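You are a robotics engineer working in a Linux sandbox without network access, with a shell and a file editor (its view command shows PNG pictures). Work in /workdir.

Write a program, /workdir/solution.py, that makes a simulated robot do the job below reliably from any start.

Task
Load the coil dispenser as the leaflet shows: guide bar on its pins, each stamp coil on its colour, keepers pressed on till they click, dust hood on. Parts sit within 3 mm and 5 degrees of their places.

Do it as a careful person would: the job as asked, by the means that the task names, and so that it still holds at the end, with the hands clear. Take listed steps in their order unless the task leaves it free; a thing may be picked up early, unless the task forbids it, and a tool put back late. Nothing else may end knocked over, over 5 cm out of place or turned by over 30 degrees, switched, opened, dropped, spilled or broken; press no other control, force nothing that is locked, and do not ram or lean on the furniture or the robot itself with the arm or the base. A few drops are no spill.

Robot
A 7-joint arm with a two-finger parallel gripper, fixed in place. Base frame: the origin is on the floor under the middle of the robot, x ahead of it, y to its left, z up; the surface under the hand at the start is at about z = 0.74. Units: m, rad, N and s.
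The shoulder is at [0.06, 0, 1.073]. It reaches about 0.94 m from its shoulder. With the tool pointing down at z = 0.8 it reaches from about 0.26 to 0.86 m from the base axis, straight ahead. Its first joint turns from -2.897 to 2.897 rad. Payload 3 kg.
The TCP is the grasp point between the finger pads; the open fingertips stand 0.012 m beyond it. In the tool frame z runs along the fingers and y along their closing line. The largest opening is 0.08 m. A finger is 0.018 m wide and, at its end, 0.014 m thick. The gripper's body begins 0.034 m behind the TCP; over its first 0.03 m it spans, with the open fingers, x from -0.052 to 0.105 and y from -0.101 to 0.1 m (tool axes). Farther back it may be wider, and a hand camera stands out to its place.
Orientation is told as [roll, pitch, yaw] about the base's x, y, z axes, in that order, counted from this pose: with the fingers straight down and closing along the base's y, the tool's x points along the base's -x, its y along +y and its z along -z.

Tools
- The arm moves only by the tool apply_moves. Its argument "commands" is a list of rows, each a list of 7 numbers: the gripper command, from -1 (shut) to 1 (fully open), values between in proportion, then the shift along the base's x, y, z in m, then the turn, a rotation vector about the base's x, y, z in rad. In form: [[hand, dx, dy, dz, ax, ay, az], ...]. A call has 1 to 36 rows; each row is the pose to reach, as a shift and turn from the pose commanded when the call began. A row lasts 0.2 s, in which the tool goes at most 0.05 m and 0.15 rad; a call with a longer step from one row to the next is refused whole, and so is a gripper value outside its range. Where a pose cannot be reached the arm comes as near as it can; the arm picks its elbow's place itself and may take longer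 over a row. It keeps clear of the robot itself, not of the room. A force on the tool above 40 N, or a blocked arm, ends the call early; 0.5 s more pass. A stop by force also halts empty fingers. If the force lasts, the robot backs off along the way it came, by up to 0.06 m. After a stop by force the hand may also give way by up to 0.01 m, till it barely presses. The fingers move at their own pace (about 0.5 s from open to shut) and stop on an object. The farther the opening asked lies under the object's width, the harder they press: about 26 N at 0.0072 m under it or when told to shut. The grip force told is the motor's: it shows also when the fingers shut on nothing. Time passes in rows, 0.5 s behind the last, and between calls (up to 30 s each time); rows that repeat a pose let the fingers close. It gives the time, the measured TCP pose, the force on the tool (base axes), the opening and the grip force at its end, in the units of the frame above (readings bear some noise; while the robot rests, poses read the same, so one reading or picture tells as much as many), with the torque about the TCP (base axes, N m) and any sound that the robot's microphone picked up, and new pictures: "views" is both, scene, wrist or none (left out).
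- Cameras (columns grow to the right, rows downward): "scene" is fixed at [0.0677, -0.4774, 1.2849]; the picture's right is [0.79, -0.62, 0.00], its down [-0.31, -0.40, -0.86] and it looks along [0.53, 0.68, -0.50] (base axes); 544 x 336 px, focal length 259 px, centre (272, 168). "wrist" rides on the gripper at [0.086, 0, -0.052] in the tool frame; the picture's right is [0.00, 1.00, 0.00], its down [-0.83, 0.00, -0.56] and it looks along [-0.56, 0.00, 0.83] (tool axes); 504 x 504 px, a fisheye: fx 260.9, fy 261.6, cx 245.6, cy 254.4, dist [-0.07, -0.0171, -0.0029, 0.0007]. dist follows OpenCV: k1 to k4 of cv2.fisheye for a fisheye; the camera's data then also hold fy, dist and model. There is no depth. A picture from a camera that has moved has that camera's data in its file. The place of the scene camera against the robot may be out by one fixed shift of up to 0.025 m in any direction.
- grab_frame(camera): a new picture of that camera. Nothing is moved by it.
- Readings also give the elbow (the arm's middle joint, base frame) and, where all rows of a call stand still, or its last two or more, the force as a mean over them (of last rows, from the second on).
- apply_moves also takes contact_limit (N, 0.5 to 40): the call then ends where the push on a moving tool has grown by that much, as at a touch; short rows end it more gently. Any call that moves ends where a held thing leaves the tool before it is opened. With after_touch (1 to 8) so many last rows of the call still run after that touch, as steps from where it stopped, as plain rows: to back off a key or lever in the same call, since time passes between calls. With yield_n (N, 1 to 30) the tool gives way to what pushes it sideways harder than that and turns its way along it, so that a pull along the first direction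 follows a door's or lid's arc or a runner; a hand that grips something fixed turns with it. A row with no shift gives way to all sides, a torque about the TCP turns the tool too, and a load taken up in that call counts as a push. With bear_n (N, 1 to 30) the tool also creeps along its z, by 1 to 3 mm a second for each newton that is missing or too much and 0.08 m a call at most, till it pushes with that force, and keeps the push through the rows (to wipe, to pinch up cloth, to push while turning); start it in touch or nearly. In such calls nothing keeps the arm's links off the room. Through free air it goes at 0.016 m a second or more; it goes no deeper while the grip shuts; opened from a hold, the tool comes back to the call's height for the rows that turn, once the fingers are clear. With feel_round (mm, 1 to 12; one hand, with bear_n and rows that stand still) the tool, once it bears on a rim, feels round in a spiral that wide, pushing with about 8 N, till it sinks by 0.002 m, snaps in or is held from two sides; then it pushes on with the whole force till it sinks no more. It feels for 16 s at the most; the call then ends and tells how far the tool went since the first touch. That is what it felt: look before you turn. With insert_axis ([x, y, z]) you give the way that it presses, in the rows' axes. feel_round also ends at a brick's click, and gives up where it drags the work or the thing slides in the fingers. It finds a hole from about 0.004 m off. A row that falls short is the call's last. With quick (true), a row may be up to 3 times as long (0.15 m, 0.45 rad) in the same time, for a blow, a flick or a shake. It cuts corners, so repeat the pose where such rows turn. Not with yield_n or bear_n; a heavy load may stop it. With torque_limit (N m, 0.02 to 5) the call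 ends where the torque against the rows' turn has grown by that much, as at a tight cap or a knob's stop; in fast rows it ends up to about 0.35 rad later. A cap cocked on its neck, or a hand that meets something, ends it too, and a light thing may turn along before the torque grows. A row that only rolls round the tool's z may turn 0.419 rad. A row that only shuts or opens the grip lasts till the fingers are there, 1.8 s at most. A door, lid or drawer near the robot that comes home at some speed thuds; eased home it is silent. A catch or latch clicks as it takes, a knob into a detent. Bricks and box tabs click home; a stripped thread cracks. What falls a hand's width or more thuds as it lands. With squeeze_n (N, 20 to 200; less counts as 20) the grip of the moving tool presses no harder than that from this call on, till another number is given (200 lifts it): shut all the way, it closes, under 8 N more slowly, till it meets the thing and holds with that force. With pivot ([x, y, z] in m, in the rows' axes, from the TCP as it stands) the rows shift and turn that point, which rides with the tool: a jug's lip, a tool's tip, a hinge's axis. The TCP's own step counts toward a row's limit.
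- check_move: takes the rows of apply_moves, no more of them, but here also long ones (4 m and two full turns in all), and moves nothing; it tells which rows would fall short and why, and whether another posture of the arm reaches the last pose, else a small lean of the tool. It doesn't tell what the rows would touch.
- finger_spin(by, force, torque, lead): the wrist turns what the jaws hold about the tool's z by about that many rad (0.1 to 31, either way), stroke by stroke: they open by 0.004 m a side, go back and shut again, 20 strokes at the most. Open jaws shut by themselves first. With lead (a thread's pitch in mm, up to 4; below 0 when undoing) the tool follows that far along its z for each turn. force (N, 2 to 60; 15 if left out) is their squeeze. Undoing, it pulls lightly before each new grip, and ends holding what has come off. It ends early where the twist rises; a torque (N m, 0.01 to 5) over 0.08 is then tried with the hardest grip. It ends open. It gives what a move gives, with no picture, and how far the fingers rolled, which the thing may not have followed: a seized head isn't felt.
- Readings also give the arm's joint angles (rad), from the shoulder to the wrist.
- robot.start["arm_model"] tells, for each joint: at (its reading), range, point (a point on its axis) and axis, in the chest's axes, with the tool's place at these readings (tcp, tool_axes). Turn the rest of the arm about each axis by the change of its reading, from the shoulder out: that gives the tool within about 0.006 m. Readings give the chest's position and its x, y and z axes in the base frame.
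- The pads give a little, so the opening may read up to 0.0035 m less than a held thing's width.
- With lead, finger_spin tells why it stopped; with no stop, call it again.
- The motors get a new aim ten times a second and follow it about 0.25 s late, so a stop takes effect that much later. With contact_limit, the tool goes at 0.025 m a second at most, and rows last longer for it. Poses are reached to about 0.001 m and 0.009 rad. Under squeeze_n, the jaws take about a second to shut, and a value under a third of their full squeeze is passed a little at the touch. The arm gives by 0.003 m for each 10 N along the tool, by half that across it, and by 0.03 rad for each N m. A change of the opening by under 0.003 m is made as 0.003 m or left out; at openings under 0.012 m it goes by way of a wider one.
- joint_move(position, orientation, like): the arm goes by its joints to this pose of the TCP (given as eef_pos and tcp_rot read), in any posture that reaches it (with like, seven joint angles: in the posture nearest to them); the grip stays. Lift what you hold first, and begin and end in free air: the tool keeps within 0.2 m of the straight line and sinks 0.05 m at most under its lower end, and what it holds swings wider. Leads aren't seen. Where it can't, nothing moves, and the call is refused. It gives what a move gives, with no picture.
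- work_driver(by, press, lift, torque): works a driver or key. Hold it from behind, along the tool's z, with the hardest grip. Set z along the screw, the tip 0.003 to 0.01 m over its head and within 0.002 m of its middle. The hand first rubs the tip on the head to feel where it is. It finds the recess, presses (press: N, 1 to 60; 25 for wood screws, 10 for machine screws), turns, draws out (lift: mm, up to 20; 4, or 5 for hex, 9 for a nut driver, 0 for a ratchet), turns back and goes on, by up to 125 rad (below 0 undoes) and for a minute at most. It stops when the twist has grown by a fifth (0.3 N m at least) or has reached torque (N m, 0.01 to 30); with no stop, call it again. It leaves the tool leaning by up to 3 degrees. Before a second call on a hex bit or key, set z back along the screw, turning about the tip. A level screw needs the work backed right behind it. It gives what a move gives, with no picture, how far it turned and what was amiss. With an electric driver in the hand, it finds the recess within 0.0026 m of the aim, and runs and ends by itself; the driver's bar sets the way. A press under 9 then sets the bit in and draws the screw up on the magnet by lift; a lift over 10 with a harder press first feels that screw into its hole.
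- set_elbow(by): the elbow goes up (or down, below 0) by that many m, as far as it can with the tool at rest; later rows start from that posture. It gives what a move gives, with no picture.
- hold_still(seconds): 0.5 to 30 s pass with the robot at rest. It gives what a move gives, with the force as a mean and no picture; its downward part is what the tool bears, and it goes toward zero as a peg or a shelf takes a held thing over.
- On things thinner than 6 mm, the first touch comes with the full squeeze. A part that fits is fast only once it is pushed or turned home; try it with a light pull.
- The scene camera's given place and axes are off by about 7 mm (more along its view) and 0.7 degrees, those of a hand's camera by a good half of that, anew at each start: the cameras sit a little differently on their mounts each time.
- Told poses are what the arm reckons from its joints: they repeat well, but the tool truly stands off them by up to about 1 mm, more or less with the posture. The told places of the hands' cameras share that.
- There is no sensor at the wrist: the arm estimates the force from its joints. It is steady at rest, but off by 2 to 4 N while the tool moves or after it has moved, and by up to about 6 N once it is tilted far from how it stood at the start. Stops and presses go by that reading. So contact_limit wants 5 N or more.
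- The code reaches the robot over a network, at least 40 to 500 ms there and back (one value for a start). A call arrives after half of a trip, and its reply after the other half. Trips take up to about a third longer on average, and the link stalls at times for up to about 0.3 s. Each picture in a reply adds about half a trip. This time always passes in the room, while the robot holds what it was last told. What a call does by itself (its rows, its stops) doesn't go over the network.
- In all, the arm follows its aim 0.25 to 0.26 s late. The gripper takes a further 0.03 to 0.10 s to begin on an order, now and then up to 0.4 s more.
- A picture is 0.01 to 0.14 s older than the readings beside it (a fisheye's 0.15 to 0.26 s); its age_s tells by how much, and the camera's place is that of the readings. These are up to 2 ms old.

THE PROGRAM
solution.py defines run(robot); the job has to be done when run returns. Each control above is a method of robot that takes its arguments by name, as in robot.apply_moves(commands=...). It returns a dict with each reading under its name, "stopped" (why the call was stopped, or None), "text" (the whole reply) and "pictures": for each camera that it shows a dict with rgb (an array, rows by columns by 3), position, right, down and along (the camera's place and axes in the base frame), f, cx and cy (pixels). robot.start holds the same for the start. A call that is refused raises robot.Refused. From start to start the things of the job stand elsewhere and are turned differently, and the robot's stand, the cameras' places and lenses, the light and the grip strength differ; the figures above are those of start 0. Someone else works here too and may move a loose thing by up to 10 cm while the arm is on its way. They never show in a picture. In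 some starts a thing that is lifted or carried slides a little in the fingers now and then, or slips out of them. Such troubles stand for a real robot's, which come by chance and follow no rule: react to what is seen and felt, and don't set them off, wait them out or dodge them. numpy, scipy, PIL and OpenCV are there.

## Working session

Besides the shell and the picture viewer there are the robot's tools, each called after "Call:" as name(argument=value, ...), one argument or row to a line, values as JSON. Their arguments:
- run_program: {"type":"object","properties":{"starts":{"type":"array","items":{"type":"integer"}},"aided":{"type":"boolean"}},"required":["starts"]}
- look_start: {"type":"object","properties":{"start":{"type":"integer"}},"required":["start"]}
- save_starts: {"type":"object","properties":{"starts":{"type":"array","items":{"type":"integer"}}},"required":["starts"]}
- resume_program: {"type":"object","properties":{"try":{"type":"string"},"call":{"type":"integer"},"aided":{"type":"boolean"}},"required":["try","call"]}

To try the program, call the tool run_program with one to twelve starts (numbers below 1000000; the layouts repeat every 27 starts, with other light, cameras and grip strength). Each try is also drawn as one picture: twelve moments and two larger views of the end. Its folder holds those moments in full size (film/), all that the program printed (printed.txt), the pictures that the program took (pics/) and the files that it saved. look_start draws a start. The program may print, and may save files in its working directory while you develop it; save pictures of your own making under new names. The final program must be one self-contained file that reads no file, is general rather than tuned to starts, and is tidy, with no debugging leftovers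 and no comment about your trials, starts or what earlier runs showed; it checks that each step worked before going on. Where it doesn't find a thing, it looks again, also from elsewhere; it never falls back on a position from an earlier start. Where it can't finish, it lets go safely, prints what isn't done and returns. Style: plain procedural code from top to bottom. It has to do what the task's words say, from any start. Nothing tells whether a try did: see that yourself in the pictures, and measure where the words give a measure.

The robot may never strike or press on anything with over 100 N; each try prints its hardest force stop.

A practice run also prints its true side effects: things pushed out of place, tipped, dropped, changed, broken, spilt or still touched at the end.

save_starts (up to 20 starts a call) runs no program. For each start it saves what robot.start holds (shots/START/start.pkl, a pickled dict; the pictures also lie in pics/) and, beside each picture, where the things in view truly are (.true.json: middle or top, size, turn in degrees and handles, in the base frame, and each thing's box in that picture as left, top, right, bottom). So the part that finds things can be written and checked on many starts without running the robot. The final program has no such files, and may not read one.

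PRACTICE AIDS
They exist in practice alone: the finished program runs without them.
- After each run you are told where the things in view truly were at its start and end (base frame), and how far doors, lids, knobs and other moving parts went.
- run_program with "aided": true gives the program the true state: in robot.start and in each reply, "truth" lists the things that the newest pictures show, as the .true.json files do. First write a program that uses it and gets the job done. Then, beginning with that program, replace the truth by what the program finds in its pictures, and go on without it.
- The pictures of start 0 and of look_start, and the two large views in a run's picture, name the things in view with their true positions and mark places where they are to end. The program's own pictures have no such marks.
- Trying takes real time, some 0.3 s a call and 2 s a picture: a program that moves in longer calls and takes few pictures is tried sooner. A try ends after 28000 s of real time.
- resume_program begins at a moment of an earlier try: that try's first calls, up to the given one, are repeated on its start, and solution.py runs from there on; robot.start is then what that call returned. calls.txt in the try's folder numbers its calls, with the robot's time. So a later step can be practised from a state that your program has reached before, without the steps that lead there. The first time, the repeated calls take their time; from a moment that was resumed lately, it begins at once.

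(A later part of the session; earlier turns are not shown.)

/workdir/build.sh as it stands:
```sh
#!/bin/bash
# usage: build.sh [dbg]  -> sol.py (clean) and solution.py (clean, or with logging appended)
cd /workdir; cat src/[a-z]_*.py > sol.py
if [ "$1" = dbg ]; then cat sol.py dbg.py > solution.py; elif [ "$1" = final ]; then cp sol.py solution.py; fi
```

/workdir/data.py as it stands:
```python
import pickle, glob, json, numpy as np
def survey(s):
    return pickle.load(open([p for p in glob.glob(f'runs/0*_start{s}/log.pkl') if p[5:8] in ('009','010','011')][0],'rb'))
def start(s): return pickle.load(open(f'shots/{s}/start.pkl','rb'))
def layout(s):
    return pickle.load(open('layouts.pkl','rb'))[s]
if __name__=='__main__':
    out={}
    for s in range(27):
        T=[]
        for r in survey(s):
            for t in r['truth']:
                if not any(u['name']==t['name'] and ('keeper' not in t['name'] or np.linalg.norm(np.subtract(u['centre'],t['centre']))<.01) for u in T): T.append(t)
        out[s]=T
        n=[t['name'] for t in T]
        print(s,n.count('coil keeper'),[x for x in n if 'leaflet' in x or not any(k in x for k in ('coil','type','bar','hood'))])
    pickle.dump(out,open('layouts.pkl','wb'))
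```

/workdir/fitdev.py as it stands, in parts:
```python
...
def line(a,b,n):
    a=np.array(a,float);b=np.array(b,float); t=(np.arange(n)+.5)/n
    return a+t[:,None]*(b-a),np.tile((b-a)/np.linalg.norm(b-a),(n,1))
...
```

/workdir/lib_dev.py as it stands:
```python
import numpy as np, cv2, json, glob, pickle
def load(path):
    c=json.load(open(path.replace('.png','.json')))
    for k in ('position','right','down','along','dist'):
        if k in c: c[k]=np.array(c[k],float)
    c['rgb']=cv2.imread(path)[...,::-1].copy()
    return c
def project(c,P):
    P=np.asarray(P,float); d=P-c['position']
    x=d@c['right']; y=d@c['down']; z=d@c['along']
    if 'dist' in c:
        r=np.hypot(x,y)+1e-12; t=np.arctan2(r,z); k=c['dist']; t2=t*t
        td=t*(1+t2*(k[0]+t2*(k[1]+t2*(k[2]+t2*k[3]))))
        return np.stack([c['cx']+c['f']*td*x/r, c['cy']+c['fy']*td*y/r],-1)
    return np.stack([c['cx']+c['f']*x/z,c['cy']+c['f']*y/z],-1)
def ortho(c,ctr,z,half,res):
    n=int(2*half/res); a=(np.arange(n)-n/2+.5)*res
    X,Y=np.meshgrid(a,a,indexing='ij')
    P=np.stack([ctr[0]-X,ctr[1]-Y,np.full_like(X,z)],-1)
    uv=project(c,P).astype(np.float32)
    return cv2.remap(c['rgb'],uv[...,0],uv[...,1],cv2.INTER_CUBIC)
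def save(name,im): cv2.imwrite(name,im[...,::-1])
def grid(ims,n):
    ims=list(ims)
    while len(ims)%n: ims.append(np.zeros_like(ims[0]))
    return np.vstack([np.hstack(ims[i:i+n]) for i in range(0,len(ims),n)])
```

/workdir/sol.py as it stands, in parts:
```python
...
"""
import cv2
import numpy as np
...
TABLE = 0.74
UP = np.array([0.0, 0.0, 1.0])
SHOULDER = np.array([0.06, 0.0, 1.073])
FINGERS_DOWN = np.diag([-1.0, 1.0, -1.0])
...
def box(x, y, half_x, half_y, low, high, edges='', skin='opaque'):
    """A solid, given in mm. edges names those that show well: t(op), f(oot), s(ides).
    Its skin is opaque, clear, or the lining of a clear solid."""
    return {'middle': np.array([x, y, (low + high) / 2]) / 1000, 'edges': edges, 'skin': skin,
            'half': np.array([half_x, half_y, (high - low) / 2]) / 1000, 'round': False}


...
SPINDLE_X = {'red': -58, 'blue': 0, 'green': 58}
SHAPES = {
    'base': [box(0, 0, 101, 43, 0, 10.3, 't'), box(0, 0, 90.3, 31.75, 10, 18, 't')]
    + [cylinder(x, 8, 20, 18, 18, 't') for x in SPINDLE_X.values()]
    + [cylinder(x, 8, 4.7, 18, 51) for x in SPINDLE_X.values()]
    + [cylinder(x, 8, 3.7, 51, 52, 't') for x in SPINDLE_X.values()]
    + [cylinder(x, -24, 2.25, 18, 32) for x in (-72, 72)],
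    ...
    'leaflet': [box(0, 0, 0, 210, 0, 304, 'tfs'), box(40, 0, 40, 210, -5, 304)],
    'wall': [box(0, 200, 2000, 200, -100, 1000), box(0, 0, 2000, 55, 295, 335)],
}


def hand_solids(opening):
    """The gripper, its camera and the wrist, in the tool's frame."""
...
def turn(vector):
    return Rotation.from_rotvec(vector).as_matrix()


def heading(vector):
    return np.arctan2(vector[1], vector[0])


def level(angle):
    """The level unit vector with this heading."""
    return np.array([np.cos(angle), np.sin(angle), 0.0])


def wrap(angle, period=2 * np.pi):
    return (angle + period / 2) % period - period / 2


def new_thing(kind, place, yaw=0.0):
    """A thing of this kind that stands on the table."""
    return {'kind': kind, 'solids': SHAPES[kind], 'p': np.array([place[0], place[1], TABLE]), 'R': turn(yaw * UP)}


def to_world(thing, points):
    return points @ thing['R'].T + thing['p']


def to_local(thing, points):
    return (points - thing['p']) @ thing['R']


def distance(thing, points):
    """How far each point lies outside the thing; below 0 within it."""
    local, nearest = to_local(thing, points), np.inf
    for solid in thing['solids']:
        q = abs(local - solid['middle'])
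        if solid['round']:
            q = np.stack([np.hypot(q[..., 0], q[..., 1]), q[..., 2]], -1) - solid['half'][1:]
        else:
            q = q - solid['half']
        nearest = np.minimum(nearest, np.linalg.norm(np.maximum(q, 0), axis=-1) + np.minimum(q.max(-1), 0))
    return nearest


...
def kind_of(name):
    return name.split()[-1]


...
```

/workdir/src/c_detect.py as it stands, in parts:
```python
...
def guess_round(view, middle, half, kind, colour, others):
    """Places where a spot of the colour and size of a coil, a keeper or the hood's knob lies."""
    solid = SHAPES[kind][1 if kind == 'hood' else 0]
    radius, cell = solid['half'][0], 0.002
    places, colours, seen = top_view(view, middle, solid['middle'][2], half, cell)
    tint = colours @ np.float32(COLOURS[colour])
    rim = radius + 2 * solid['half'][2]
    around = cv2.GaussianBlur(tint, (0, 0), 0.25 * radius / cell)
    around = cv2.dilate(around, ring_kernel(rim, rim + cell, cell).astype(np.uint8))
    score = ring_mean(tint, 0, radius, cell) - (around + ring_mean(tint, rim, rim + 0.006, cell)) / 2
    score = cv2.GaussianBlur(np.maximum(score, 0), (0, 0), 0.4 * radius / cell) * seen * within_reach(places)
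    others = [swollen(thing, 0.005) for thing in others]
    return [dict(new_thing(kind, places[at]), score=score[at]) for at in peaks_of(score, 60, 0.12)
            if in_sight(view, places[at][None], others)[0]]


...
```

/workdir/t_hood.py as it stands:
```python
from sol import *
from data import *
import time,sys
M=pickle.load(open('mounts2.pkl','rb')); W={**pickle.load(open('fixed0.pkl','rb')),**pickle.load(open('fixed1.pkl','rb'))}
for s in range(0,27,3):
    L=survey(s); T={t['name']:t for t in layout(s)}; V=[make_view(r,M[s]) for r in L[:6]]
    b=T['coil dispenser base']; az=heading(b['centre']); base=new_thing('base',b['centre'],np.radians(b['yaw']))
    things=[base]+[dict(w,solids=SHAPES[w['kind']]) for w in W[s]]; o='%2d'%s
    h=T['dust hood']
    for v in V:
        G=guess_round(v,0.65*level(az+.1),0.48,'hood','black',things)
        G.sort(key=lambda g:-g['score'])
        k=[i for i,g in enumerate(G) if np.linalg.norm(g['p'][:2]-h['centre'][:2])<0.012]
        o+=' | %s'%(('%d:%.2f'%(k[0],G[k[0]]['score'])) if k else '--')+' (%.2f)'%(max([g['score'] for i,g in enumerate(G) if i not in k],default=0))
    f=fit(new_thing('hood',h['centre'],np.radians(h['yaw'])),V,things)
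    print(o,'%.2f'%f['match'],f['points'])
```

View /workdir/v/a.png

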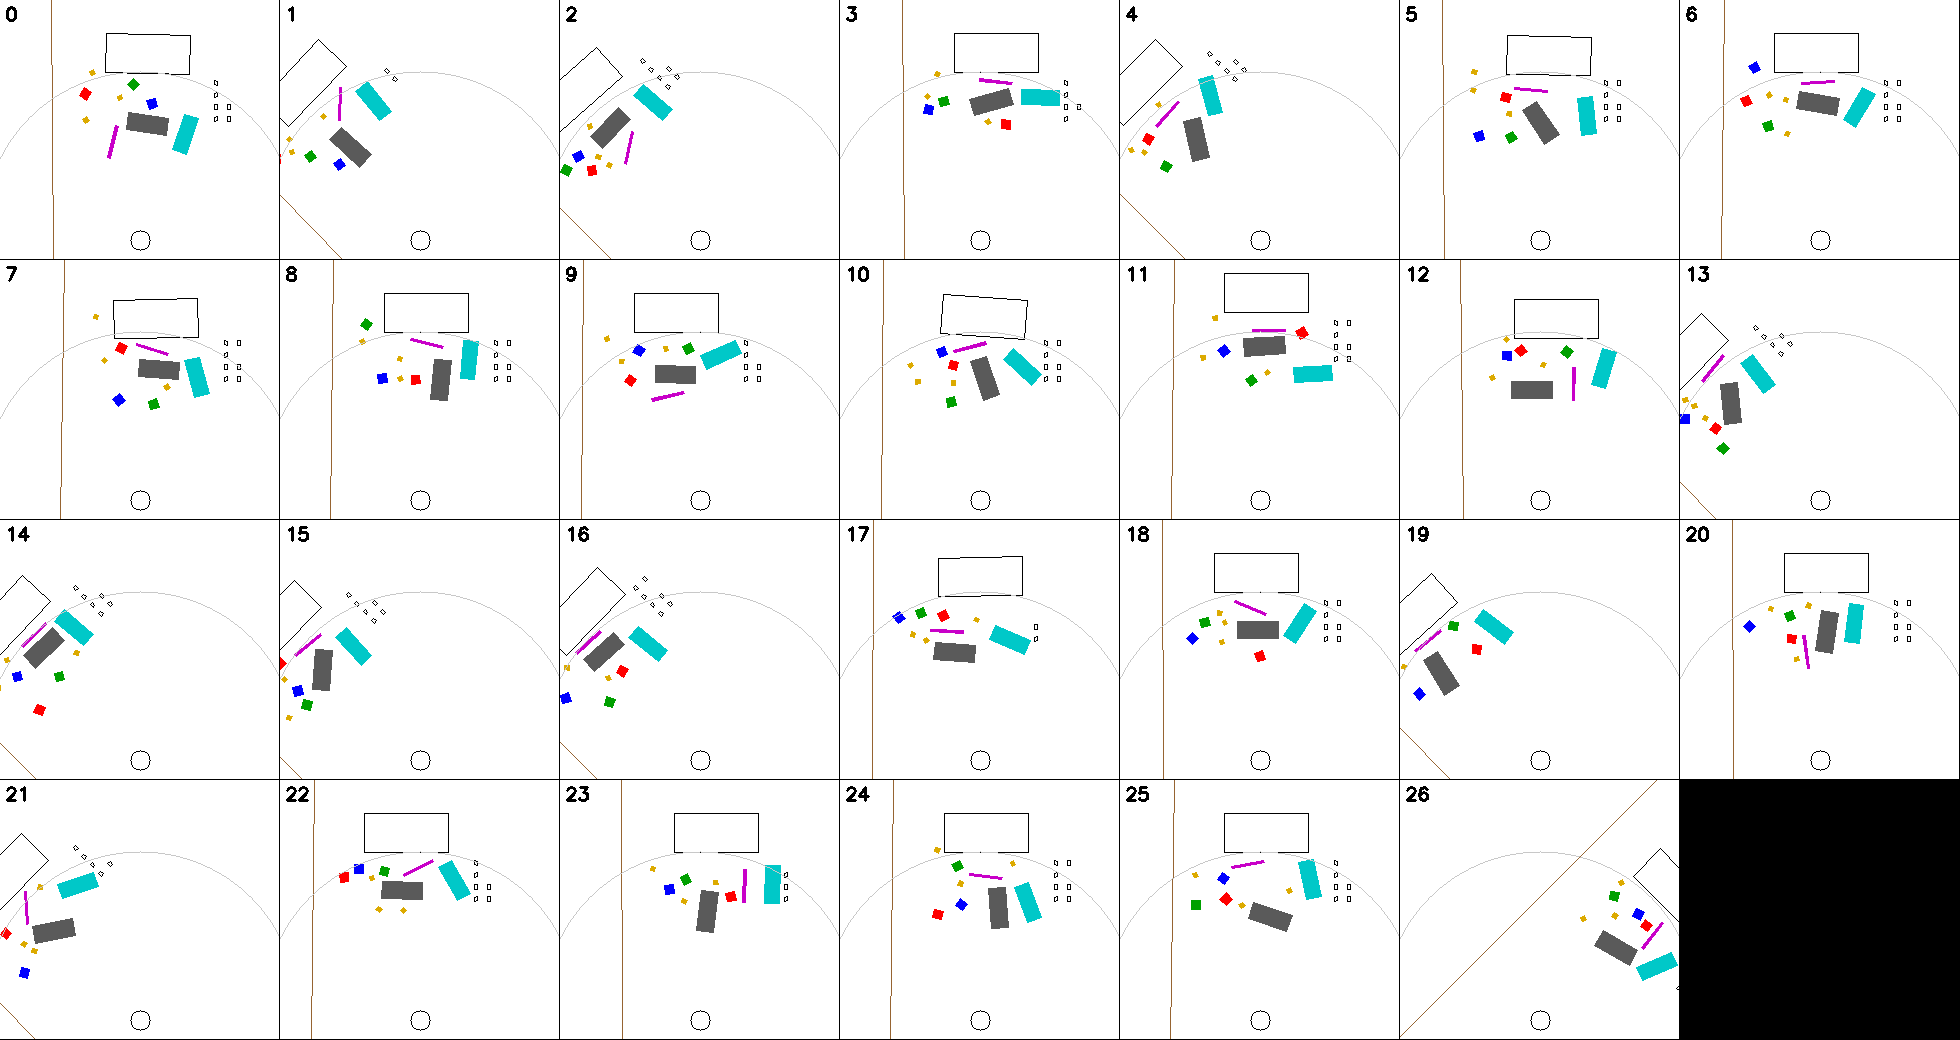

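```bash
cd /workdir && sed -i "s/SHAPES\[kind\]\[1 if kind == 'hood' else 0\]/SHAPES[kind][-1 if kind == 'hood' else 0]/" src/c_detect.py && ./build.sh && OMP_NUM_THREADS=1 python3 t_hood.py && (OMP_NUM_THREADS=1 python3 t_parts.py 0 "[0,2,3,4,5]" > /tmp/p0.txt & OMP_NUM_THREADS=1 python3 t_parts.py 1 "[0,2,3,4,5]" > /tmp/p1.txt; wait; sort -n /tmp/p0.txt /tmp/p1.txt)
```

```text
 0 | 2:0.21 (0.35) | 1:0.32 (0.32) | 2:0.31 (0.35) | 1:0.32 (0.34) | 2:0.31 (0.42) | -- (0.35) 0.72 1654
 3 | 2:0.36 (0.40) | 1:0.34 (0.39) | 2:0.31 (0.38) | 1:0.34 (0.36) | 1:0.34 (0.38) | -- (0.37) 0.71 1862
 6 | 2:0.34 (0.38) | 0:0.36 (0.31) | 1:0.36 (0.36) | 1:0.32 (0.37) | 1:0.32 (0.35) | -- (0.34) 0.56 1968
 9 | 1:0.28 (0.31) | 3:0.32 (0.66) | 3:0.31 (0.54) | 3:0.30 (0.35) | 2:0.33 (0.52) | -- (0.22) 0.64 1833
12 | -- (0.34) | 2:0.28 (0.39) | 2:0.27 (0.78) | -- (0.33) | -- (0.67) | -- (0.14) 0.68 1206
15 | 1:0.30 (0.32) | 0:0.38 (0.22) | 1:0.34 (0.34) | 1:0.30 (0.47) | 0:0.31 (0.16) | -- (0.17) 0.69 1972
18 | 1:0.32 (0.32) | 2:0.33 (0.34) | 3:0.31 (0.36) | 2:0.29 (0.40) | 2:0.32 (0.37) | -- (0.30) 0.65 1930
21 | 1:0.35 (0.38) | 0:0.39 (0.24) | 0:0.34 (0.30) | 0:0.32 (0.13) | 0:0.34 (0.14) | -- (0.21) 0.73 1815
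24 | 2:0.29 (0.34) | 1:0.34 (0.34) | 0:0.36 (0.29) | 0:0.33 (0.25) | 2:0.30 (0.34) | 2:0.25 (0.36) 0.72 2137
 0 |re 84,26 |bl 85,40 |gr 80,35 |ho 72,32 |ke 88,32 87,34 88,35/76,22 |ba 91,56 28s
 1 |re 74,23 |bl 80,38 |gr 83,34 |ho 59,35 |ke 83,30 83,36 87,32 |ba 82,57/82,33 27s
 2 |re 84,34 |bl 86,34 |gr 86,30 |ho 70,32/51,27 |ke 89,33 88,33 84,31 |ba 88,63/62,35 27s
 3 |re 87,38 |bl 83,31 |gr 85,34 |ho 73,36 |ke 85,32 90,34 91,33 |ba 89,55 27s
 4 |re 79,31 |bl -- |gr 84,34 |ho 65,35/48,21 |ke 88,36 87,36 89,35 |ba 89,59/62,35 24s
 5 |re 86,34 |bl 89,28 |gr 85,37 |ho 71,31/46,37 |ke 87,33 87,29 88,32 |ba 92,61 27s
 6 |re 79,25 |bl 78,19 |gr 83,33 |ho 57,36 |ke 84,34 80,33 82,32 |ba 84,52/99,39 25s
 7 |re 82,32 |bl 88,37 |gr 81,37 |ho 77,35 |ke 87,31 84,30 88,33 |ba 91,58 26s
 8 |re 84,36 |bl 87,29 |gr 85,22 |ho 70,35 |ke 89,33 88,31 86,37 |ba 88,63/62,40 31s
 9 |re 82,33 |bl 86,34 |gr 84,37 |ho 64,33 |ke 86,31 86,38 88,36 |ba 94,67 31s
10 |re 85,36 |bl 88,36 |gr 85,37 |ho 71,37 |ke 86,31 90,34 88,30/51,50 |ba 94,57 27s
11 |re 84,28 |bl 86,34 |gr 83,37 |ho 69,33 |ke 86,29 84,27 87,32 |ba --/62,60 26s
12 |re 81,36 |bl 82,38 |gr 83,33 |ho 68,27 |ke 86,35 84,31 86,31 |ba 85,50/62,43 25s
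13 |re 86,36 |bl 86,32 |gr 88,36 |ho 74,36/48,21 |ke 85,34 86,31 88,36/54,22 |ba 88,60/61,38 27s
14 |re 83,32 |bl 86,36 |gr 83,37 |ho 66,36/47,23 |ke 82,29 86,39 85,35/65,28 |ba 80,58/67,35 28s
15 |re 82,31 |bl 84,40 |gr 84,37 |ho 69,34/48,20 |ke 86,32 84,34 85,32/77,26 |ba 84,62 23s
16 |re 85,37 |bl 87,32 |gr 85,37 |ho 76,34 |ke 89,34 88,33 86,29 |ba 90,61/63,41 30s
17 |re 74,34 |bl 77,32 |gr 75,34 |ho 69,34/46,32 |ke 72,32 79,31 73,32 |ba 86,61/92,34 28s
18 |re 84,36 |bl 87,25 |gr 86,29 |ho 68,32 |ke 86,34 86,34 85,35 |ba 91,58 32s
19 |re 84,33 |bl 82,38 |gr 85,31 |ho 72,30 |ke 83,36 86,34 80,36/54,24 |ba 87,57/78,36 24s
20 |re 86,35 |bl 84,24 |gr 84,35 |ho 69,35 |ke 87,34 87,34 85,30 |ba 95,65/61,37 31s
21 |re 86,34 |bl 89,37 |gr 83,28 |ho 73,35/53,21 |ke 84,34 86,32 88,31/76,24 |ba 90,57/61,32 25s
22 |re 82,28 |bl 84,33 |gr 84,37 |ho 69,30 |ke 89,35 83,28 85,30 |ba 87,58/99,35 26s
23 |re 81,36 |bl 85,37 |gr 81,38 |ho 73,31 |ke 88,32 85,28 86,31/56,23 |ba 87,59/60,43 26s
24 |re 84,30 |bl 85,37 |gr 80,34 |ho 72,36/48,28 |ke 87,29 84,36 88,35/77,27 |ba 93,57 29s
25 |re 81,33 |bl 82,33 |gr 81,24 |ho 69,35 |ke 87,31 85,39 86,32 |ba 90,59 27s
26 |re 81,37 |bl 84,41 |gr 85,34 |ho 70,34 |ke 84,31 86,33 87,32 |ba 89,56 27s
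```

```bash
cd /workdir && python3 - <<'EOF'
import re
p='src/a_geometry.py'; s=open(p).read()
s=s.replace("""    'wall': [box(0, 200, 2000, 200, -100, 1000), box(0, 0, 2000, 55, 295, 335)],
""","""    'wall': [box(0, 200, 2000, 200, -100, 1000), box(0, 0, 2000, 55, 295, 335)],
    'table': [box(0, 0, 2000, 2000, -100, 0)],
""")
s=s.replace('''def distance(thing, points):''','''def attached(parent, thing):
    """A thing that is given in the parent's frame, in the world's."""
    return dict(thing, p=to_world(parent, thing['p']), R=parent['R'] @ thing['R'])


def relative(parent, thing):
    return dict(thing, p=to_local(parent, thing['p']), R=parent['R'].T @ thing['R'])


def distance(thing, points):''')
open(p,'w').write(s)
EOF
cat > src/d_plan.py <<'EOF'
# ---------------------------------------------------------------- planning
# A pose of the hand is [x, y, z, lean about x, lean about y, yaw].

GRIP_WIDTH = {'bar': 0.012, 'coil': 0.044, 'keeper': 0.022, 'hood': 0.0216}
GRIP_HEIGHT = {'bar': 0.0075, 'coil': 0.017, 'keeper': 0.0075, 'hood': 0.06}
SEAT_HEIGHT = {'bar': 0.018, 'coil': 0.018, 'keeper': 0.043, 'hood': 0.0103}
FINGER_PLAY = 0.0045
LIFT = 0.085
AMPLE_ROOM, LEAST_ROOM = 0.014, 0.002
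WRIST_MIDDLE = np.pi / 4


def frame(pose):
    return {'p': pose[:3], 'R': turn([*pose[3:5], 0]) @ turn(pose[5] * UP) @ FINGERS_DOWN}


def pose_of(place, axes):
    """The pose of a hand with this place and these axes, its yaw counted as the wrist can turn."""
    lean = np.cross(axes[:, 2], UP)
    lean *= np.arccos(np.clip(-axes[2, 2], -1, 1)) / max(np.linalg.norm(lean), 1e-9)
    middle = heading(place - SHOULDER) + WRIST_MIDDLE
    return np.r_[place, lean[:2], middle + wrap(heading(-turn(-lean) @ axes[:, 0]) - middle)]


def pose_for(held, target):
    """The pose that brings the held part to where the target stands."""
    axes = target['R'] @ held['R'].T
    return pose_of(target['p'] - axes @ held['p'], axes)


def raised(pose, height):
    return pose + [0, 0, height, 0, 0, 0]


def between(start, goal, step, angle):
    """Evenly spaced poses after the start, up to the goal."""
    change = goal - start
    count = int(max(np.linalg.norm(change[:3]) / step, (np.hypot(*change[3:5]) + abs(change[5])) / angle)) + 1
    return [start + change * k / count for k in range(1, count + 1)]


def wrist_turn(pose):
    return pose[5] - heading(pose[:3] - SHOULDER) - WRIST_MIDDLE


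def reachable(pose):
    """Whether the arm holds this pose with its elbow up and its joints inside their ranges."""
    azimuth = heading(pose[:3] - SHOULDER)
    out, aside, up = turn(-azimuth * UP) @ frame(pose)['R'][:, 2]
    pitch = np.arctan2(out, -up)
    wrist_out = np.hypot(*(pose[:3] - SHOULDER)[:2]) - 0.207 * out - 0.088 * np.cos(pitch)
    wrist_up = pose[2] - SHOULDER[2] - 0.207 * up - 0.088 * np.sin(pitch)
    span = np.linalg.norm([wrist_out, wrist_up, 0.207 * aside])
    if not 0.2 < span < 0.714:
        return False
    forearm = np.arctan2(wrist_up, wrist_out) - np.arccos((span ** 2 + 0.3928 ** 2 - 0.3266 ** 2) / (2 * span * 0.3928))
    bend = np.pi / 2 + forearm - 0.21 - pitch
    swivel = np.arctan2(abs(aside), abs(np.sin(bend)) + 0.02)
    return bend > -0.48 and swivel < 0.9 and abs(wrist_turn(pose)) < 2.7 - swivel


def surface(solids, spacing):
    """Points all over the solids, sparser far from the origin."""
    points = []
    for solid in solids:
        counts = 2 + (2 * solid['half'] / (spacing + 0.1 * abs(solid['middle'][2]))).astype(int)
        grid = np.stack(np.meshgrid(*[np.linspace(-1, 1, count) for count in counts]), -1).reshape(-1, 3)
        grid = grid[abs(grid).max(1) == 1]
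        if solid['round']:
            grid[:, :2] /= np.maximum(np.hypot(grid[:, 0], grid[:, 1]), 1)[:, None]
        points.append(solid['middle'] + grid * solid['half'])
    return np.vstack(points)


def hand_points(opening, held=None):
    points = surface(hand_solids(opening), 0.005)
    return points if held is None else np.vstack([points, to_world(held, surface(held['solids'], 0.006))])


def room(pose, points, obstacles):
    """The least gap between these points of the hand and the obstacles; -1 out of reach."""
    if not reachable(pose):
        return -1.0
    points = to_world(frame(pose), points)
    low = points[points[:, 2] < TABLE + 0.09]
    gaps = [distance(thing, points if thing['kind'] in ('leaflet', 'wall') else low) for thing in obstacles]
    return min([gap.min(initial=1.0) for gap in gaps], default=1.0)


def best_choice(choices, room_of):
    """Of (cost, choice) pairs the choice with the most room for its cost; None if none fits."""
    best, most = None, -np.inf
    for cost, choice in sorted(choices, key=lambda pair: pair[0]):
        if AMPLE_ROOM - cost <= most:
            break
        gap = min(room_of(choice), AMPLE_ROOM)
        if gap > LEAST_ROOM and gap - cost > most:
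            best, most = choice, gap - cost
    return best


def opening_for(kind):
    return GRIP_WIDTH[kind] + 2 * FINGER_PLAY


def grasp_choices(part, now):
    """Ways to take the part, each with a cost. Only a 'final' grasp will do for mounting it;
    after any other the part is set down in the open and taken anew."""
    kind, axis = part['kind'], heading(part['R'][:, 0])
    if kind == 'bar':
        ways = product((axis, axis + np.pi), (0.029, -0.029, 0, 0.05, -0.05, 0.07, -0.07), (0, 6, -6, 10, -10, 14, -14))
    else:
        ways = product(axis + np.radians(np.arange(0, 360, 10)), [0], [0])
    tips = surface(hand_solids(opening_for(kind))[-4:], 1.0)
    for (yaw, along, roll), pitch in product(ways, (0, 10, -10, 20, -20, 28, -28, 35, 42, 48)):
        axes = turn(yaw * UP) @ turn(np.radians([roll, 0, 0])) @ turn(np.radians([0, pitch, 0])) @ FINGERS_DOWN
        place = part['p'] + along * level(yaw) + GRIP_HEIGHT[kind] * UP - 0.007 * axes[:, 2]
        place[2] = max(place[2], TABLE + (0.0005 if roll else 0.0025) - (tips @ axes[2]).min())
        pose = pose_of(place, axes)
        final = roll == pitch == 0 and (kind != 'bar' or abs(along) == 0.029)
        cost = 0.008 * (not final) + 0.0001 * abs(pitch) + 0.0005 * abs(roll) + 0.0005 * abs(pose[5] - now[5])
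        cost += 0.03 * abs(along - 0.029) if kind == 'bar' else 0.003 * abs(np.sin(yaw - axis)) * (kind == 'hood')
        yield cost, {'pose': pose, 'final': final}


def plan_grasp(part, obstacles, now):
    points = hand_points(opening_for(part['kind']))
    body, beneath = points[points[:, 2] < -0.03], [part, new_thing('table', (0, 0))]

    def room_of(grasp):
        gap = room(grasp['pose'], points, obstacles)
        if gap > LEAST_ROOM:
            gap = min(gap, room(grasp['pose'], body, beneath), room(raised(grasp['pose'], LIFT), points, obstacles))
        return gap

    return best_choice(grasp_choices(part, now), room_of)


def seat_of(name):
    """The place of the named part in the base's frame."""
    kind = kind_of(name)
    x, y = {'bar': (0, -24), 'hood': (0, 0)}.get(kind) or (SPINDLE_X[name.split()[0]], 8)
    return {'kind': kind, 'solids': SHAPES[kind], 'p': np.array([x / 1000, y / 1000, SEAT_HEIGHT[kind]]), 'R': np.eye(3)}


def plan_seat(name, held, base, obstacles, now):
    """The pose that seats the held part; the fingers close across the base, one way or the other."""
    seat = attached(base, seat_of(name))
    poses = [pose_for(held, dict(seat, R=seat['R'] @ turn(yaw * UP))) for yaw in (0, np.pi)]
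    points = hand_points(opening_for(held['kind']))
    return best_choice([(0.001 * abs(pose[5] - now[5]), pose) for pose in poses],
                       lambda pose: min(room(pose, points, obstacles), room(raised(pose, 0.06), points, obstacles)))


def plan_set_down(held, obstacles, clutter, now):
    """A pose that stands the held part on bare table, with room for a final grasp."""
    part = attached(frame(now), held)
    azimuth, axis = heading(part['p'] - SHOULDER), heading(part['R'][:, 0])
    points, skin = hand_points(opening_for(held['kind'])), surface(held['solids'], 0.01)
    choices = []
    for reach, aside, yaw in product(np.arange(0.4, 0.77, 0.03), np.arange(-0.7, 0.71, 0.05), (0, 0.5, -0.5, 1, -1, 1.6, -1.6)):
        spot = new_thing(held['kind'], SHOULDER + reach * level(azimuth + aside), axis + aside + yaw)
        choices.append((0.03 * np.linalg.norm(spot['p'] - part['p']) + 0.002 * abs(yaw), spot))

    def room_of(spot):
        pose = pose_for(held, spot)
        if not reachable(pose) or distance(spot, clutter).min() < 0.025:
            return -1.0
        gap = min(distance(thing, to_world(spot, skin)).min() for thing in obstacles) - 0.025
        if gap > LEAST_ROOM:
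            gap = min(gap, room(pose, points, obstacles), room(raised(pose, LIFT), points, obstacles))
        if gap > LEAST_ROOM:
            gap = min(gap, max(room(grasp['pose'], points, obstacles) for grasp in upright_grasps(spot)))
        return gap

    spot = best_choice(choices, room_of)
    return None if spot is None else pose_for(held, spot)


def plan_path(start, goal, points, obstacles):
    """Poses to pass on the way to the goal: straight there, or drawn back and up for the turn."""
    def drawn_back(pose, share):
        hub = np.r_[SHOULDER[:2] + 0.48 * level(heading(obstacles[0]['p']))[:2], max(pose[2], 0.9), 0, 0, pose[5]]
        return pose + share * (hub - pose)

    def room_of(path):
        poses = [pose for a, b in zip([start] + path, path) for pose in between(a, b, 0.02, 0.15)]
        return min(room(pose, points, obstacles) for pose in poses)

    paths = [(0.0, [goal])]
    for first, last in product((0, 0.25, 0.5, 1), repeat=2):
        paths.append((0.001 + 0.002 * (first + last), [drawn_back(start, first), drawn_back(goal, last), goal]))
    return best_choice(paths, room_of)


EOF
sed -i 's/^import cv2$/from itertools import product\n\nimport cv2/' src/a_geometry.py; ./build.sh
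cat > t_grasp.py <<'EOF'
from sol import *
from data import *
import time,sys
W={**pickle.load(open('fixed0.pkl','rb')),**pickle.load(open('fixed1.pkl','rb'))}
def world(s):
    T={}; ks=['red keeper','blue keeper','green keeper']
    for t in layout(s):
        n={'coil dispenser base':'base','guide bar':'bar','dust hood':'hood','red stamp coil':'red coil','blue stamp coil':'blue coil','green stamp coil':'green coil'}.get(t['name'])
        if t['name']=='coil keeper' and ks: n=ks.pop(0)
        if n: T[n]=new_thing(kind_of(n),t['centre'],np.radians(t['yaw']))
    T={'base':T.pop('base'),**T}
    for w in W[s]: T[w['kind']]=dict(w,solids=SHAPES[w['kind']])
    return T
ORDER=['bar','red coil','blue coil','green coil','red keeper','blue keeper','green keeper','hood']
if __name__=='__main__':
  for s in range(27):
    T=world(s); now=np.array([.5,0,.9,0,0,heading(T['base']['p'])]); o='%2d'%s; t0=time.time()
    for n in ORDER:
        if n not in T: o+=' |%s ?'%n[-4:]; continue
        part=T.pop(n); g=plan_grasp(part,list(T.values()),now)
        if g is None: o+=' |NONE'; continue
        P=hand_points(opening_for(part['kind'])); H=frame(g['pose']); 
        roll=np.degrees(np.arcsin(H['R'][2,1])); pitch=np.degrees(np.arcsin(H['R'][2,0]))
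        o+=' |%.0f'%min(99,1000*room(g['pose'],P,list(T.values())))
        if not g['final']: o+=' r%.0f p%.0f'%(roll,pitch)
        if n=='bar': o+=' s%.0f'%(1000*to_local(H,part['p'])[0])
        if part['kind'] in('coil','keeper'): part['R']=turn(g['pose'][5]*UP)
        if g['final']:
            p=plan_seat(n,relative(H,part),T['base'],[v for k,v in T.items() if k!='base'],g['pose'])
            if p is None: o+=' NOSEAT'
            else: now=p
    print(o,'%.1fs'%(time.time()-t0))
EOF
OMP_NUM_THREADS=1 python3 t_grasp.py
```

```text
 0 |40 s29 |47 |17 |14 |49 |40 |25 r0 p-10 |80 0.9s
 1 |30 s29 |35 r-0 p-10 |14 |55 |16 |27 |24 |99 0.7s
 2 |30 s29 |24 |43 |39 |20 |9 |44 |99 0.8s
 3 |NONE |34 |10 |55 |14 |29 r0 p10 |25 r0 p10 |69 4.8s
 4 |23 s29 |43 |16 r0 p35 |60 |20 r-0 p-10 |17 |83 |99 0.6s
 5 |5 s29 |52 |58 |51 |26 |33 |55 r0 p-20 |99 0.7s
 6 |NONE |23 r-0 p-10 |23 r0 p35 |43 |17 |55 |32 |86 4.9s
 7 |4 r-14 p0 s29 |29 |95 |58 |NONE |15 |47 |75 3.8s
 8 |15 r14 p-0 s29 |24 |34 |8 r0 p35 |32 |57 |82 |74 2.0s
 9 |8 s29 |49 |20 |14 |34 r-0 p35 |74 |16 |57 0.8s
10 |13 r0 p20 s62 |32 |55 |63 |43 |23 |58 |99 1.2s
11 |3 r0 p0 s50 |39 r-0 p-10 |42 |49 |23 r-0 p35 |31 |34 |99 2.4s
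12 |6 s29 |17 |25 |21 |7 |32 |17 |99 1.0s
13 |9 r-14 p10 s67 |15 |39 |90 |19 |22 |27 r-0 p-10 |92 2.1s
14 |3 r-14 p-10 s51 |82 |39 |46 |9 |19 r-0 p-10 |69 |66 3.1s
15 |6 s29 |23 r0 p-10 |29 |39 |60 |41 r-0 p20 |53 |91 1.1s
16 |NONE |23 |60 |71 |21 |NONE |15 |99 2.8s
17 |18 r0 p0 s70 |34 |6 |48 |45 |26 |28 |99 0.9s
18 |13 r-10 p-10 s30 |70 |28 |58 |36 |18 |24 |92 1.8s
19 |6 r14 p0 s70 |14 |36 |21 |28 r0 p-20 |36 |32 r0 p-20 |99 3.8s
20 |12 s29 |43 |20 r-0 p-20 |42 |34 |16 |54 |72 1.7s
21 |14 s29 |46 |57 |60 r-0 p-10 |20 |15 |16 |99 0.7s
22 |14 s29 |34 |15 |18 |31 |15 |19 |99 0.7s
23 |4 s29 |20 |31 |49 |36 |26 |26 |99 0.8s
24 |17 s29 |35 |64 |42 |6 r0 p-20 |57 |19 |91 1.0s
25 |14 r-10 p-0 s70 |29 |52 |41 r0 p-10 |15 |14 r0 p10 |33 |99 2.9s
26 |22 r0 p0 s70 |20 |41 |24 |23 |45 |18 |99 0.7s
```

```bash
cd /workdir && cat > t_hard.py <<'EOF'
from t_grasp import *
import lib_dev
ims=[]
for s in (3,6,16,14,7,13,19,11):
    T=world(s); L=T['leaflet']; yaw=heading(L['R'][:,0]); F={'p':L['p']*[1,1,0]+[0,0,TABLE],'R':turn(yaw*UP)}
    im=np.full((400,480,3),255,np.uint8)
    px=lambda p:(int(240-750*to_local(F,p)[1]),int(110-750*to_local(F,p)[0]))
    for n,t in T.items():
        for so in t['solids']:
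            if n=='wall': cv2.line(im,px(to_world(t,np.array([-2,0,0]))),px(to_world(t,np.array([2,0,0]))),(150,100,50)); continue
            P=to_world(t,surface([so],0.004))
            if n=='leaflet': P=P[P[:,2]<TABLE+0.06]
            cv2.polylines(im,[cv2.convexHull(np.array([px(p) for p in P]))],True,(0,0,0))
    for a in np.arange(-1.5,1.5,.01): cv2.circle(im,px(SHOULDER+0.798*level(a)),1,(255,0,0))
    for k in range(0,400,75//2*1): cv2.line(im,(0,110+int(k)),(8,110+int(k)),(0,0,255))
    cv2.putText(im,str(s),(5,20),0,0.6,(0,0,0),2); im[-1]=0; im[:,-1]=0; ims.append(im)
    b=T['bar']; print(s,'bar ends',[np.round(1000*to_local(F,to_world(b,np.array([x,0,0])))[:2]) for x in(-.082,.082)],'base',np.round(1000*to_local(F,T['base']['p'])[:2]),[np.round(1000*to_local(F,T[k]['p'])[:2]) for k in T if 'keeper' in k])
lib_dev.save('v/a.png',lib_dev.grid(ims,4))
EOF
python3 t_hard.py
```

```text
3 bar ends [array([-52., -83.]), array([-36.,  80.])] base [-146.   18.] [array([-246.,   35.]), array([-121.,  338.]), array([-14., 291.])]
6 bar ends [array([-51.,  70.]), array([-41., -93.])] base [-150.  -12.] [array([-133.,  150.]), array([-302.,  144.]), array([-107.,  233.])]
16 bar ends [array([-42.,   3.]), array([-38., 167.])] base [-126.   64.] [array([-54., 251.]), array([ 39., 307.]), array([-236.,  138.])]
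14 bar ends [array([-51.,  46.]), array([ -57., -117.])] base [-133.  -21.] [array([-270., -118.]), array([-42., 149.]), array([-106.,  283.])]
7 bar ends [array([-32.,  97.]), array([-81., -60.])] base [-156.  -15.] [array([108., 298.]), array([-245.,  -54.]), array([-111.,  259.])]
13 bar ends [array([-52.,  25.]), array([ -31., -138.])] base [-228.    2.] [array([-110.,  139.]), array([-195.,  144.]), array([-58., 153.])]
19 bar ends [array([-52., -60.]), array([-44., 104.])] base [-211.   82.] [array([-43., 295.]), array([-65., 198.]), array([-139.,  357.])]
11 bar ends [array([-88.,  66.]), array([-87., -98.])] base [-166.    6.] [array([-27., 253.]), array([-296.,   -9.]), array([-225.,  310.])]
```

View /workdir/v/a.png

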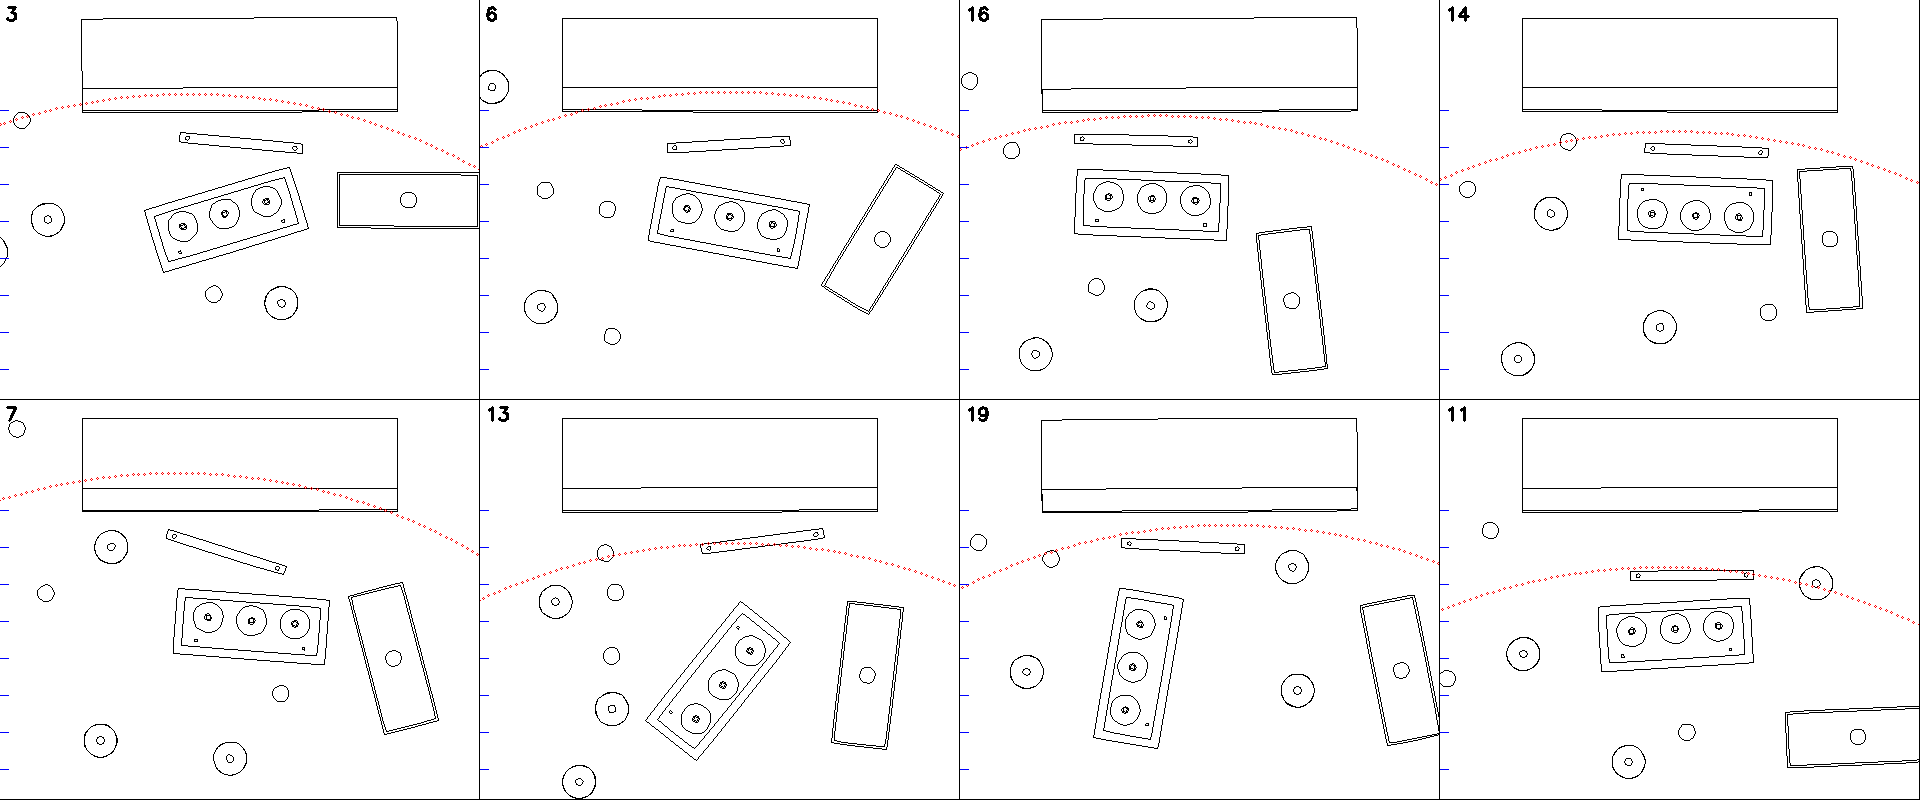

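```bash
cd /workdir && cat > t_hard2.py <<'EOF'
from t_grasp import *
print(len(hand_points(0.03)))
def cand(part,yaw,along,roll,pitch,tips):
    kind=part['kind']
    axes = turn(yaw * UP) @ turn(np.radians([roll, 0, 0])) @ turn(np.radians([0, pitch, 0])) @ FINGERS_DOWN
    place = part['p'] + along * level(yaw) + GRIP_HEIGHT[kind] * UP - 0.007 * axes[:, 2]
    place[2] = max(place[2], TABLE + (0.0005 if roll else 0.0025) - (tips @ axes[2]).min())
    return pose_of(place, axes)
for s in (3,6,16,14):
    T=world(s); part=T.pop('bar'); P=hand_points(0.021); tips=surface(hand_solids(0.021)[-4:],1.0); a=heading(part['R'][:,0]); R=[]
    for f,al,roll in product((0,np.pi),np.arange(-0.075,0.076,0.005),(8,10,12,14,16,-8,-10,-12,-14,-16)):
        p=cand(part,a+f,al,roll,0,tips); R.append((room(p,P,[T['leaflet'],T['base'],T['hood']]),f,al,roll,p))
    R.sort(key=lambda r:-r[0])
    print(s,[('%.1f f%.0f s%.0f r%d'%(1000*r[0],r[1],1000*r[2],r[3]),'L%.1f'%(1000*room(r[4],P,[T['leaflet']]))) for r in R[:4]])
for s,n in ((7,'red keeper'),(16,'blue keeper')):
    T=world(s); part=T.pop(n); P=hand_points(0.031); tips=surface(hand_solids(0.031)[-4:],1.0); az=heading(part['p']-SHOULDER); R=[]
    print(s,'r',np.linalg.norm((part['p']-SHOULDER)[:2]),'az',az,'wall',distance(T['wall'],part['p']))
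    for pitch in (25,30,35,40,45,50,55):
        o='%d'%pitch
        for dy in range(-50,51,10):
            p=cand(part,az+np.pi+np.radians(dy),0,0,pitch,tips); W_=to_world(frame(p),P)
            o+=' %s%3.0f,%3.0f'%(' ' if reachable(p) else 'x',1000*distance(T['leaflet'],W_).min(),min(99,1000*distance(T['wall'],W_).min()))
        print(o)
EOF
OMP_NUM_THREADS=1 python3 t_hard2.py; python3 - <<'EOF'
from data import *
import lib_dev,cv2
ims=[survey(7)[5]['pictures']['wrist']['rgb'],survey(16)[5]['pictures']['wrist']['rgb']]
ims=[cv2.resize(i,None,fx=1.4,fy=1.4) for i in ims]
a=cv2.resize(start(16)['pictures']['scene']['rgb'],(1143,706))
import numpy as np
lib_dev.save('v/a.png',np.hstack([ims[0],a]))
EOF
```

```text
1932
3 [('1.6 f0 s40 r-16', 'L1.6'), ('1.6 f3 s-40 r16', 'L1.6'), ('0.9 f0 s-15 r-14', 'L2.0'), ('0.9 f3 s15 r14', 'L2.0')]
6 [('2.3 f3 s-25 r-16', 'L5.8'), ('2.3 f0 s25 r16', 'L5.8'), ('1.8 f0 s25 r14', 'L1.8'), ('1.8 f3 s-25 r-14', 'L1.8')]
16 [('1.4 f0 s-50 r-16', 'L3.1'), ('1.4 f3 s50 r16', 'L3.1'), ('0.5 f3 s55 r16', 'L3.2'), ('0.5 f0 s-55 r-16', 'L3.2')]
14 [('4.0 f3 s40 r-14', 'L8.6'), ('4.0 f0 s-40 r14', 'L8.6'), ('4.0 f3 s40 r-16', 'L12.7'), ('4.0 f0 s-40 r16', 'L12.7')]
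7 r 0.8835705970662447 az 0.2504685887571249 wall 0.16442447286248302
25 x  7, 24 x -3, 27 x -9, 35 x-13, 46 x-17, 62 x-24, 67 x-30, 73 x-32, 82 x-21, 94 x-17, 92 x-25, 89
30 x  9, 23 x -1, 30 x -8, 38 x-12, 50 x-17, 64 x-25, 68 x-31, 75 x-35, 85 x-24, 97 x-19, 99 x-29, 96
35 x 12, 12 x  1, 34 x -7, 43 x-12, 57 x-17, 65 x-25, 69 x-33, 77 x-37, 87 x-25, 99 x-23, 99 x-36, 99
40 x 14,  2 x  3, 27 x -6, 45 x-11, 56  -17, 65  -26, 71 x-34, 79 x-38, 90 x-26, 99 x-23, 99 x-38, 99
45 x 17, -7 x  5, 20 x -5, 44 x-11, 56 x-18, 65  -27, 72 x-35, 81 x-38, 92 x-30, 99 x-26, 99 x-40, 99
50 x 19,-15 x  7, 13 x -3, 42 x-11, 56 x-18, 66  -28, 73 x-37, 82 x-38, 95 x-31, 99 x-28, 99 x-39, 99
55 x 21,-23 x  8,  8 x -2, 41 x-10, 55 x-18, 66  -28, 74 x-38, 84 x-38, 97 x-30, 99 x-32, 99 x-39, 99
16 r 0.8809562985755877 az 1.0634773152396506 wall 0.23746702333757397
25 x 38, 69 x 27, 82 x 13, 96 x  2, 99 x -5, 99 x -8, 99 x-13, 99 x-15, 99 x-16, 99 x-13, 99 x -3, 99
30 x 43, 67 x 31, 79 x 16, 96 x  5, 99 x -5, 99 x -9, 99 x-14, 99 x-15, 99 x-17, 99 x-19, 99 x-10, 99
35 x 47, 68 x 34, 81 x 20, 98 x  7, 99 x -5, 99  -10, 99 x-13, 99 x-17, 99 x-21, 99 x-25, 99 x-16, 99
40 x 52, 70 x 37, 82 x 23, 99 x  9, 99   -3, 99   -9, 99 x-14, 99 x-19, 99 x-23, 99 x-27, 99 x-22, 99
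45 x 55, 68 x 40, 88 x 26, 99 x 12, 99 x  0, 99  -10, 99 x-15, 99 x-21, 99 x-24, 99 x-29, 99 x-27, 99
50 x 58, 59 x 43, 88 x 28, 99 x 14, 99 x  2, 99  -10, 99 x-15, 99 x-23, 99 x-25, 99 x-32, 99 x-31, 99
55 x 60, 52 x 46, 82 x 31, 99 x 16, 99 x  3, 99   -9, 99 x-16, 99 x-24, 99 x-27, 99 x-35, 99 x-30, 99
```

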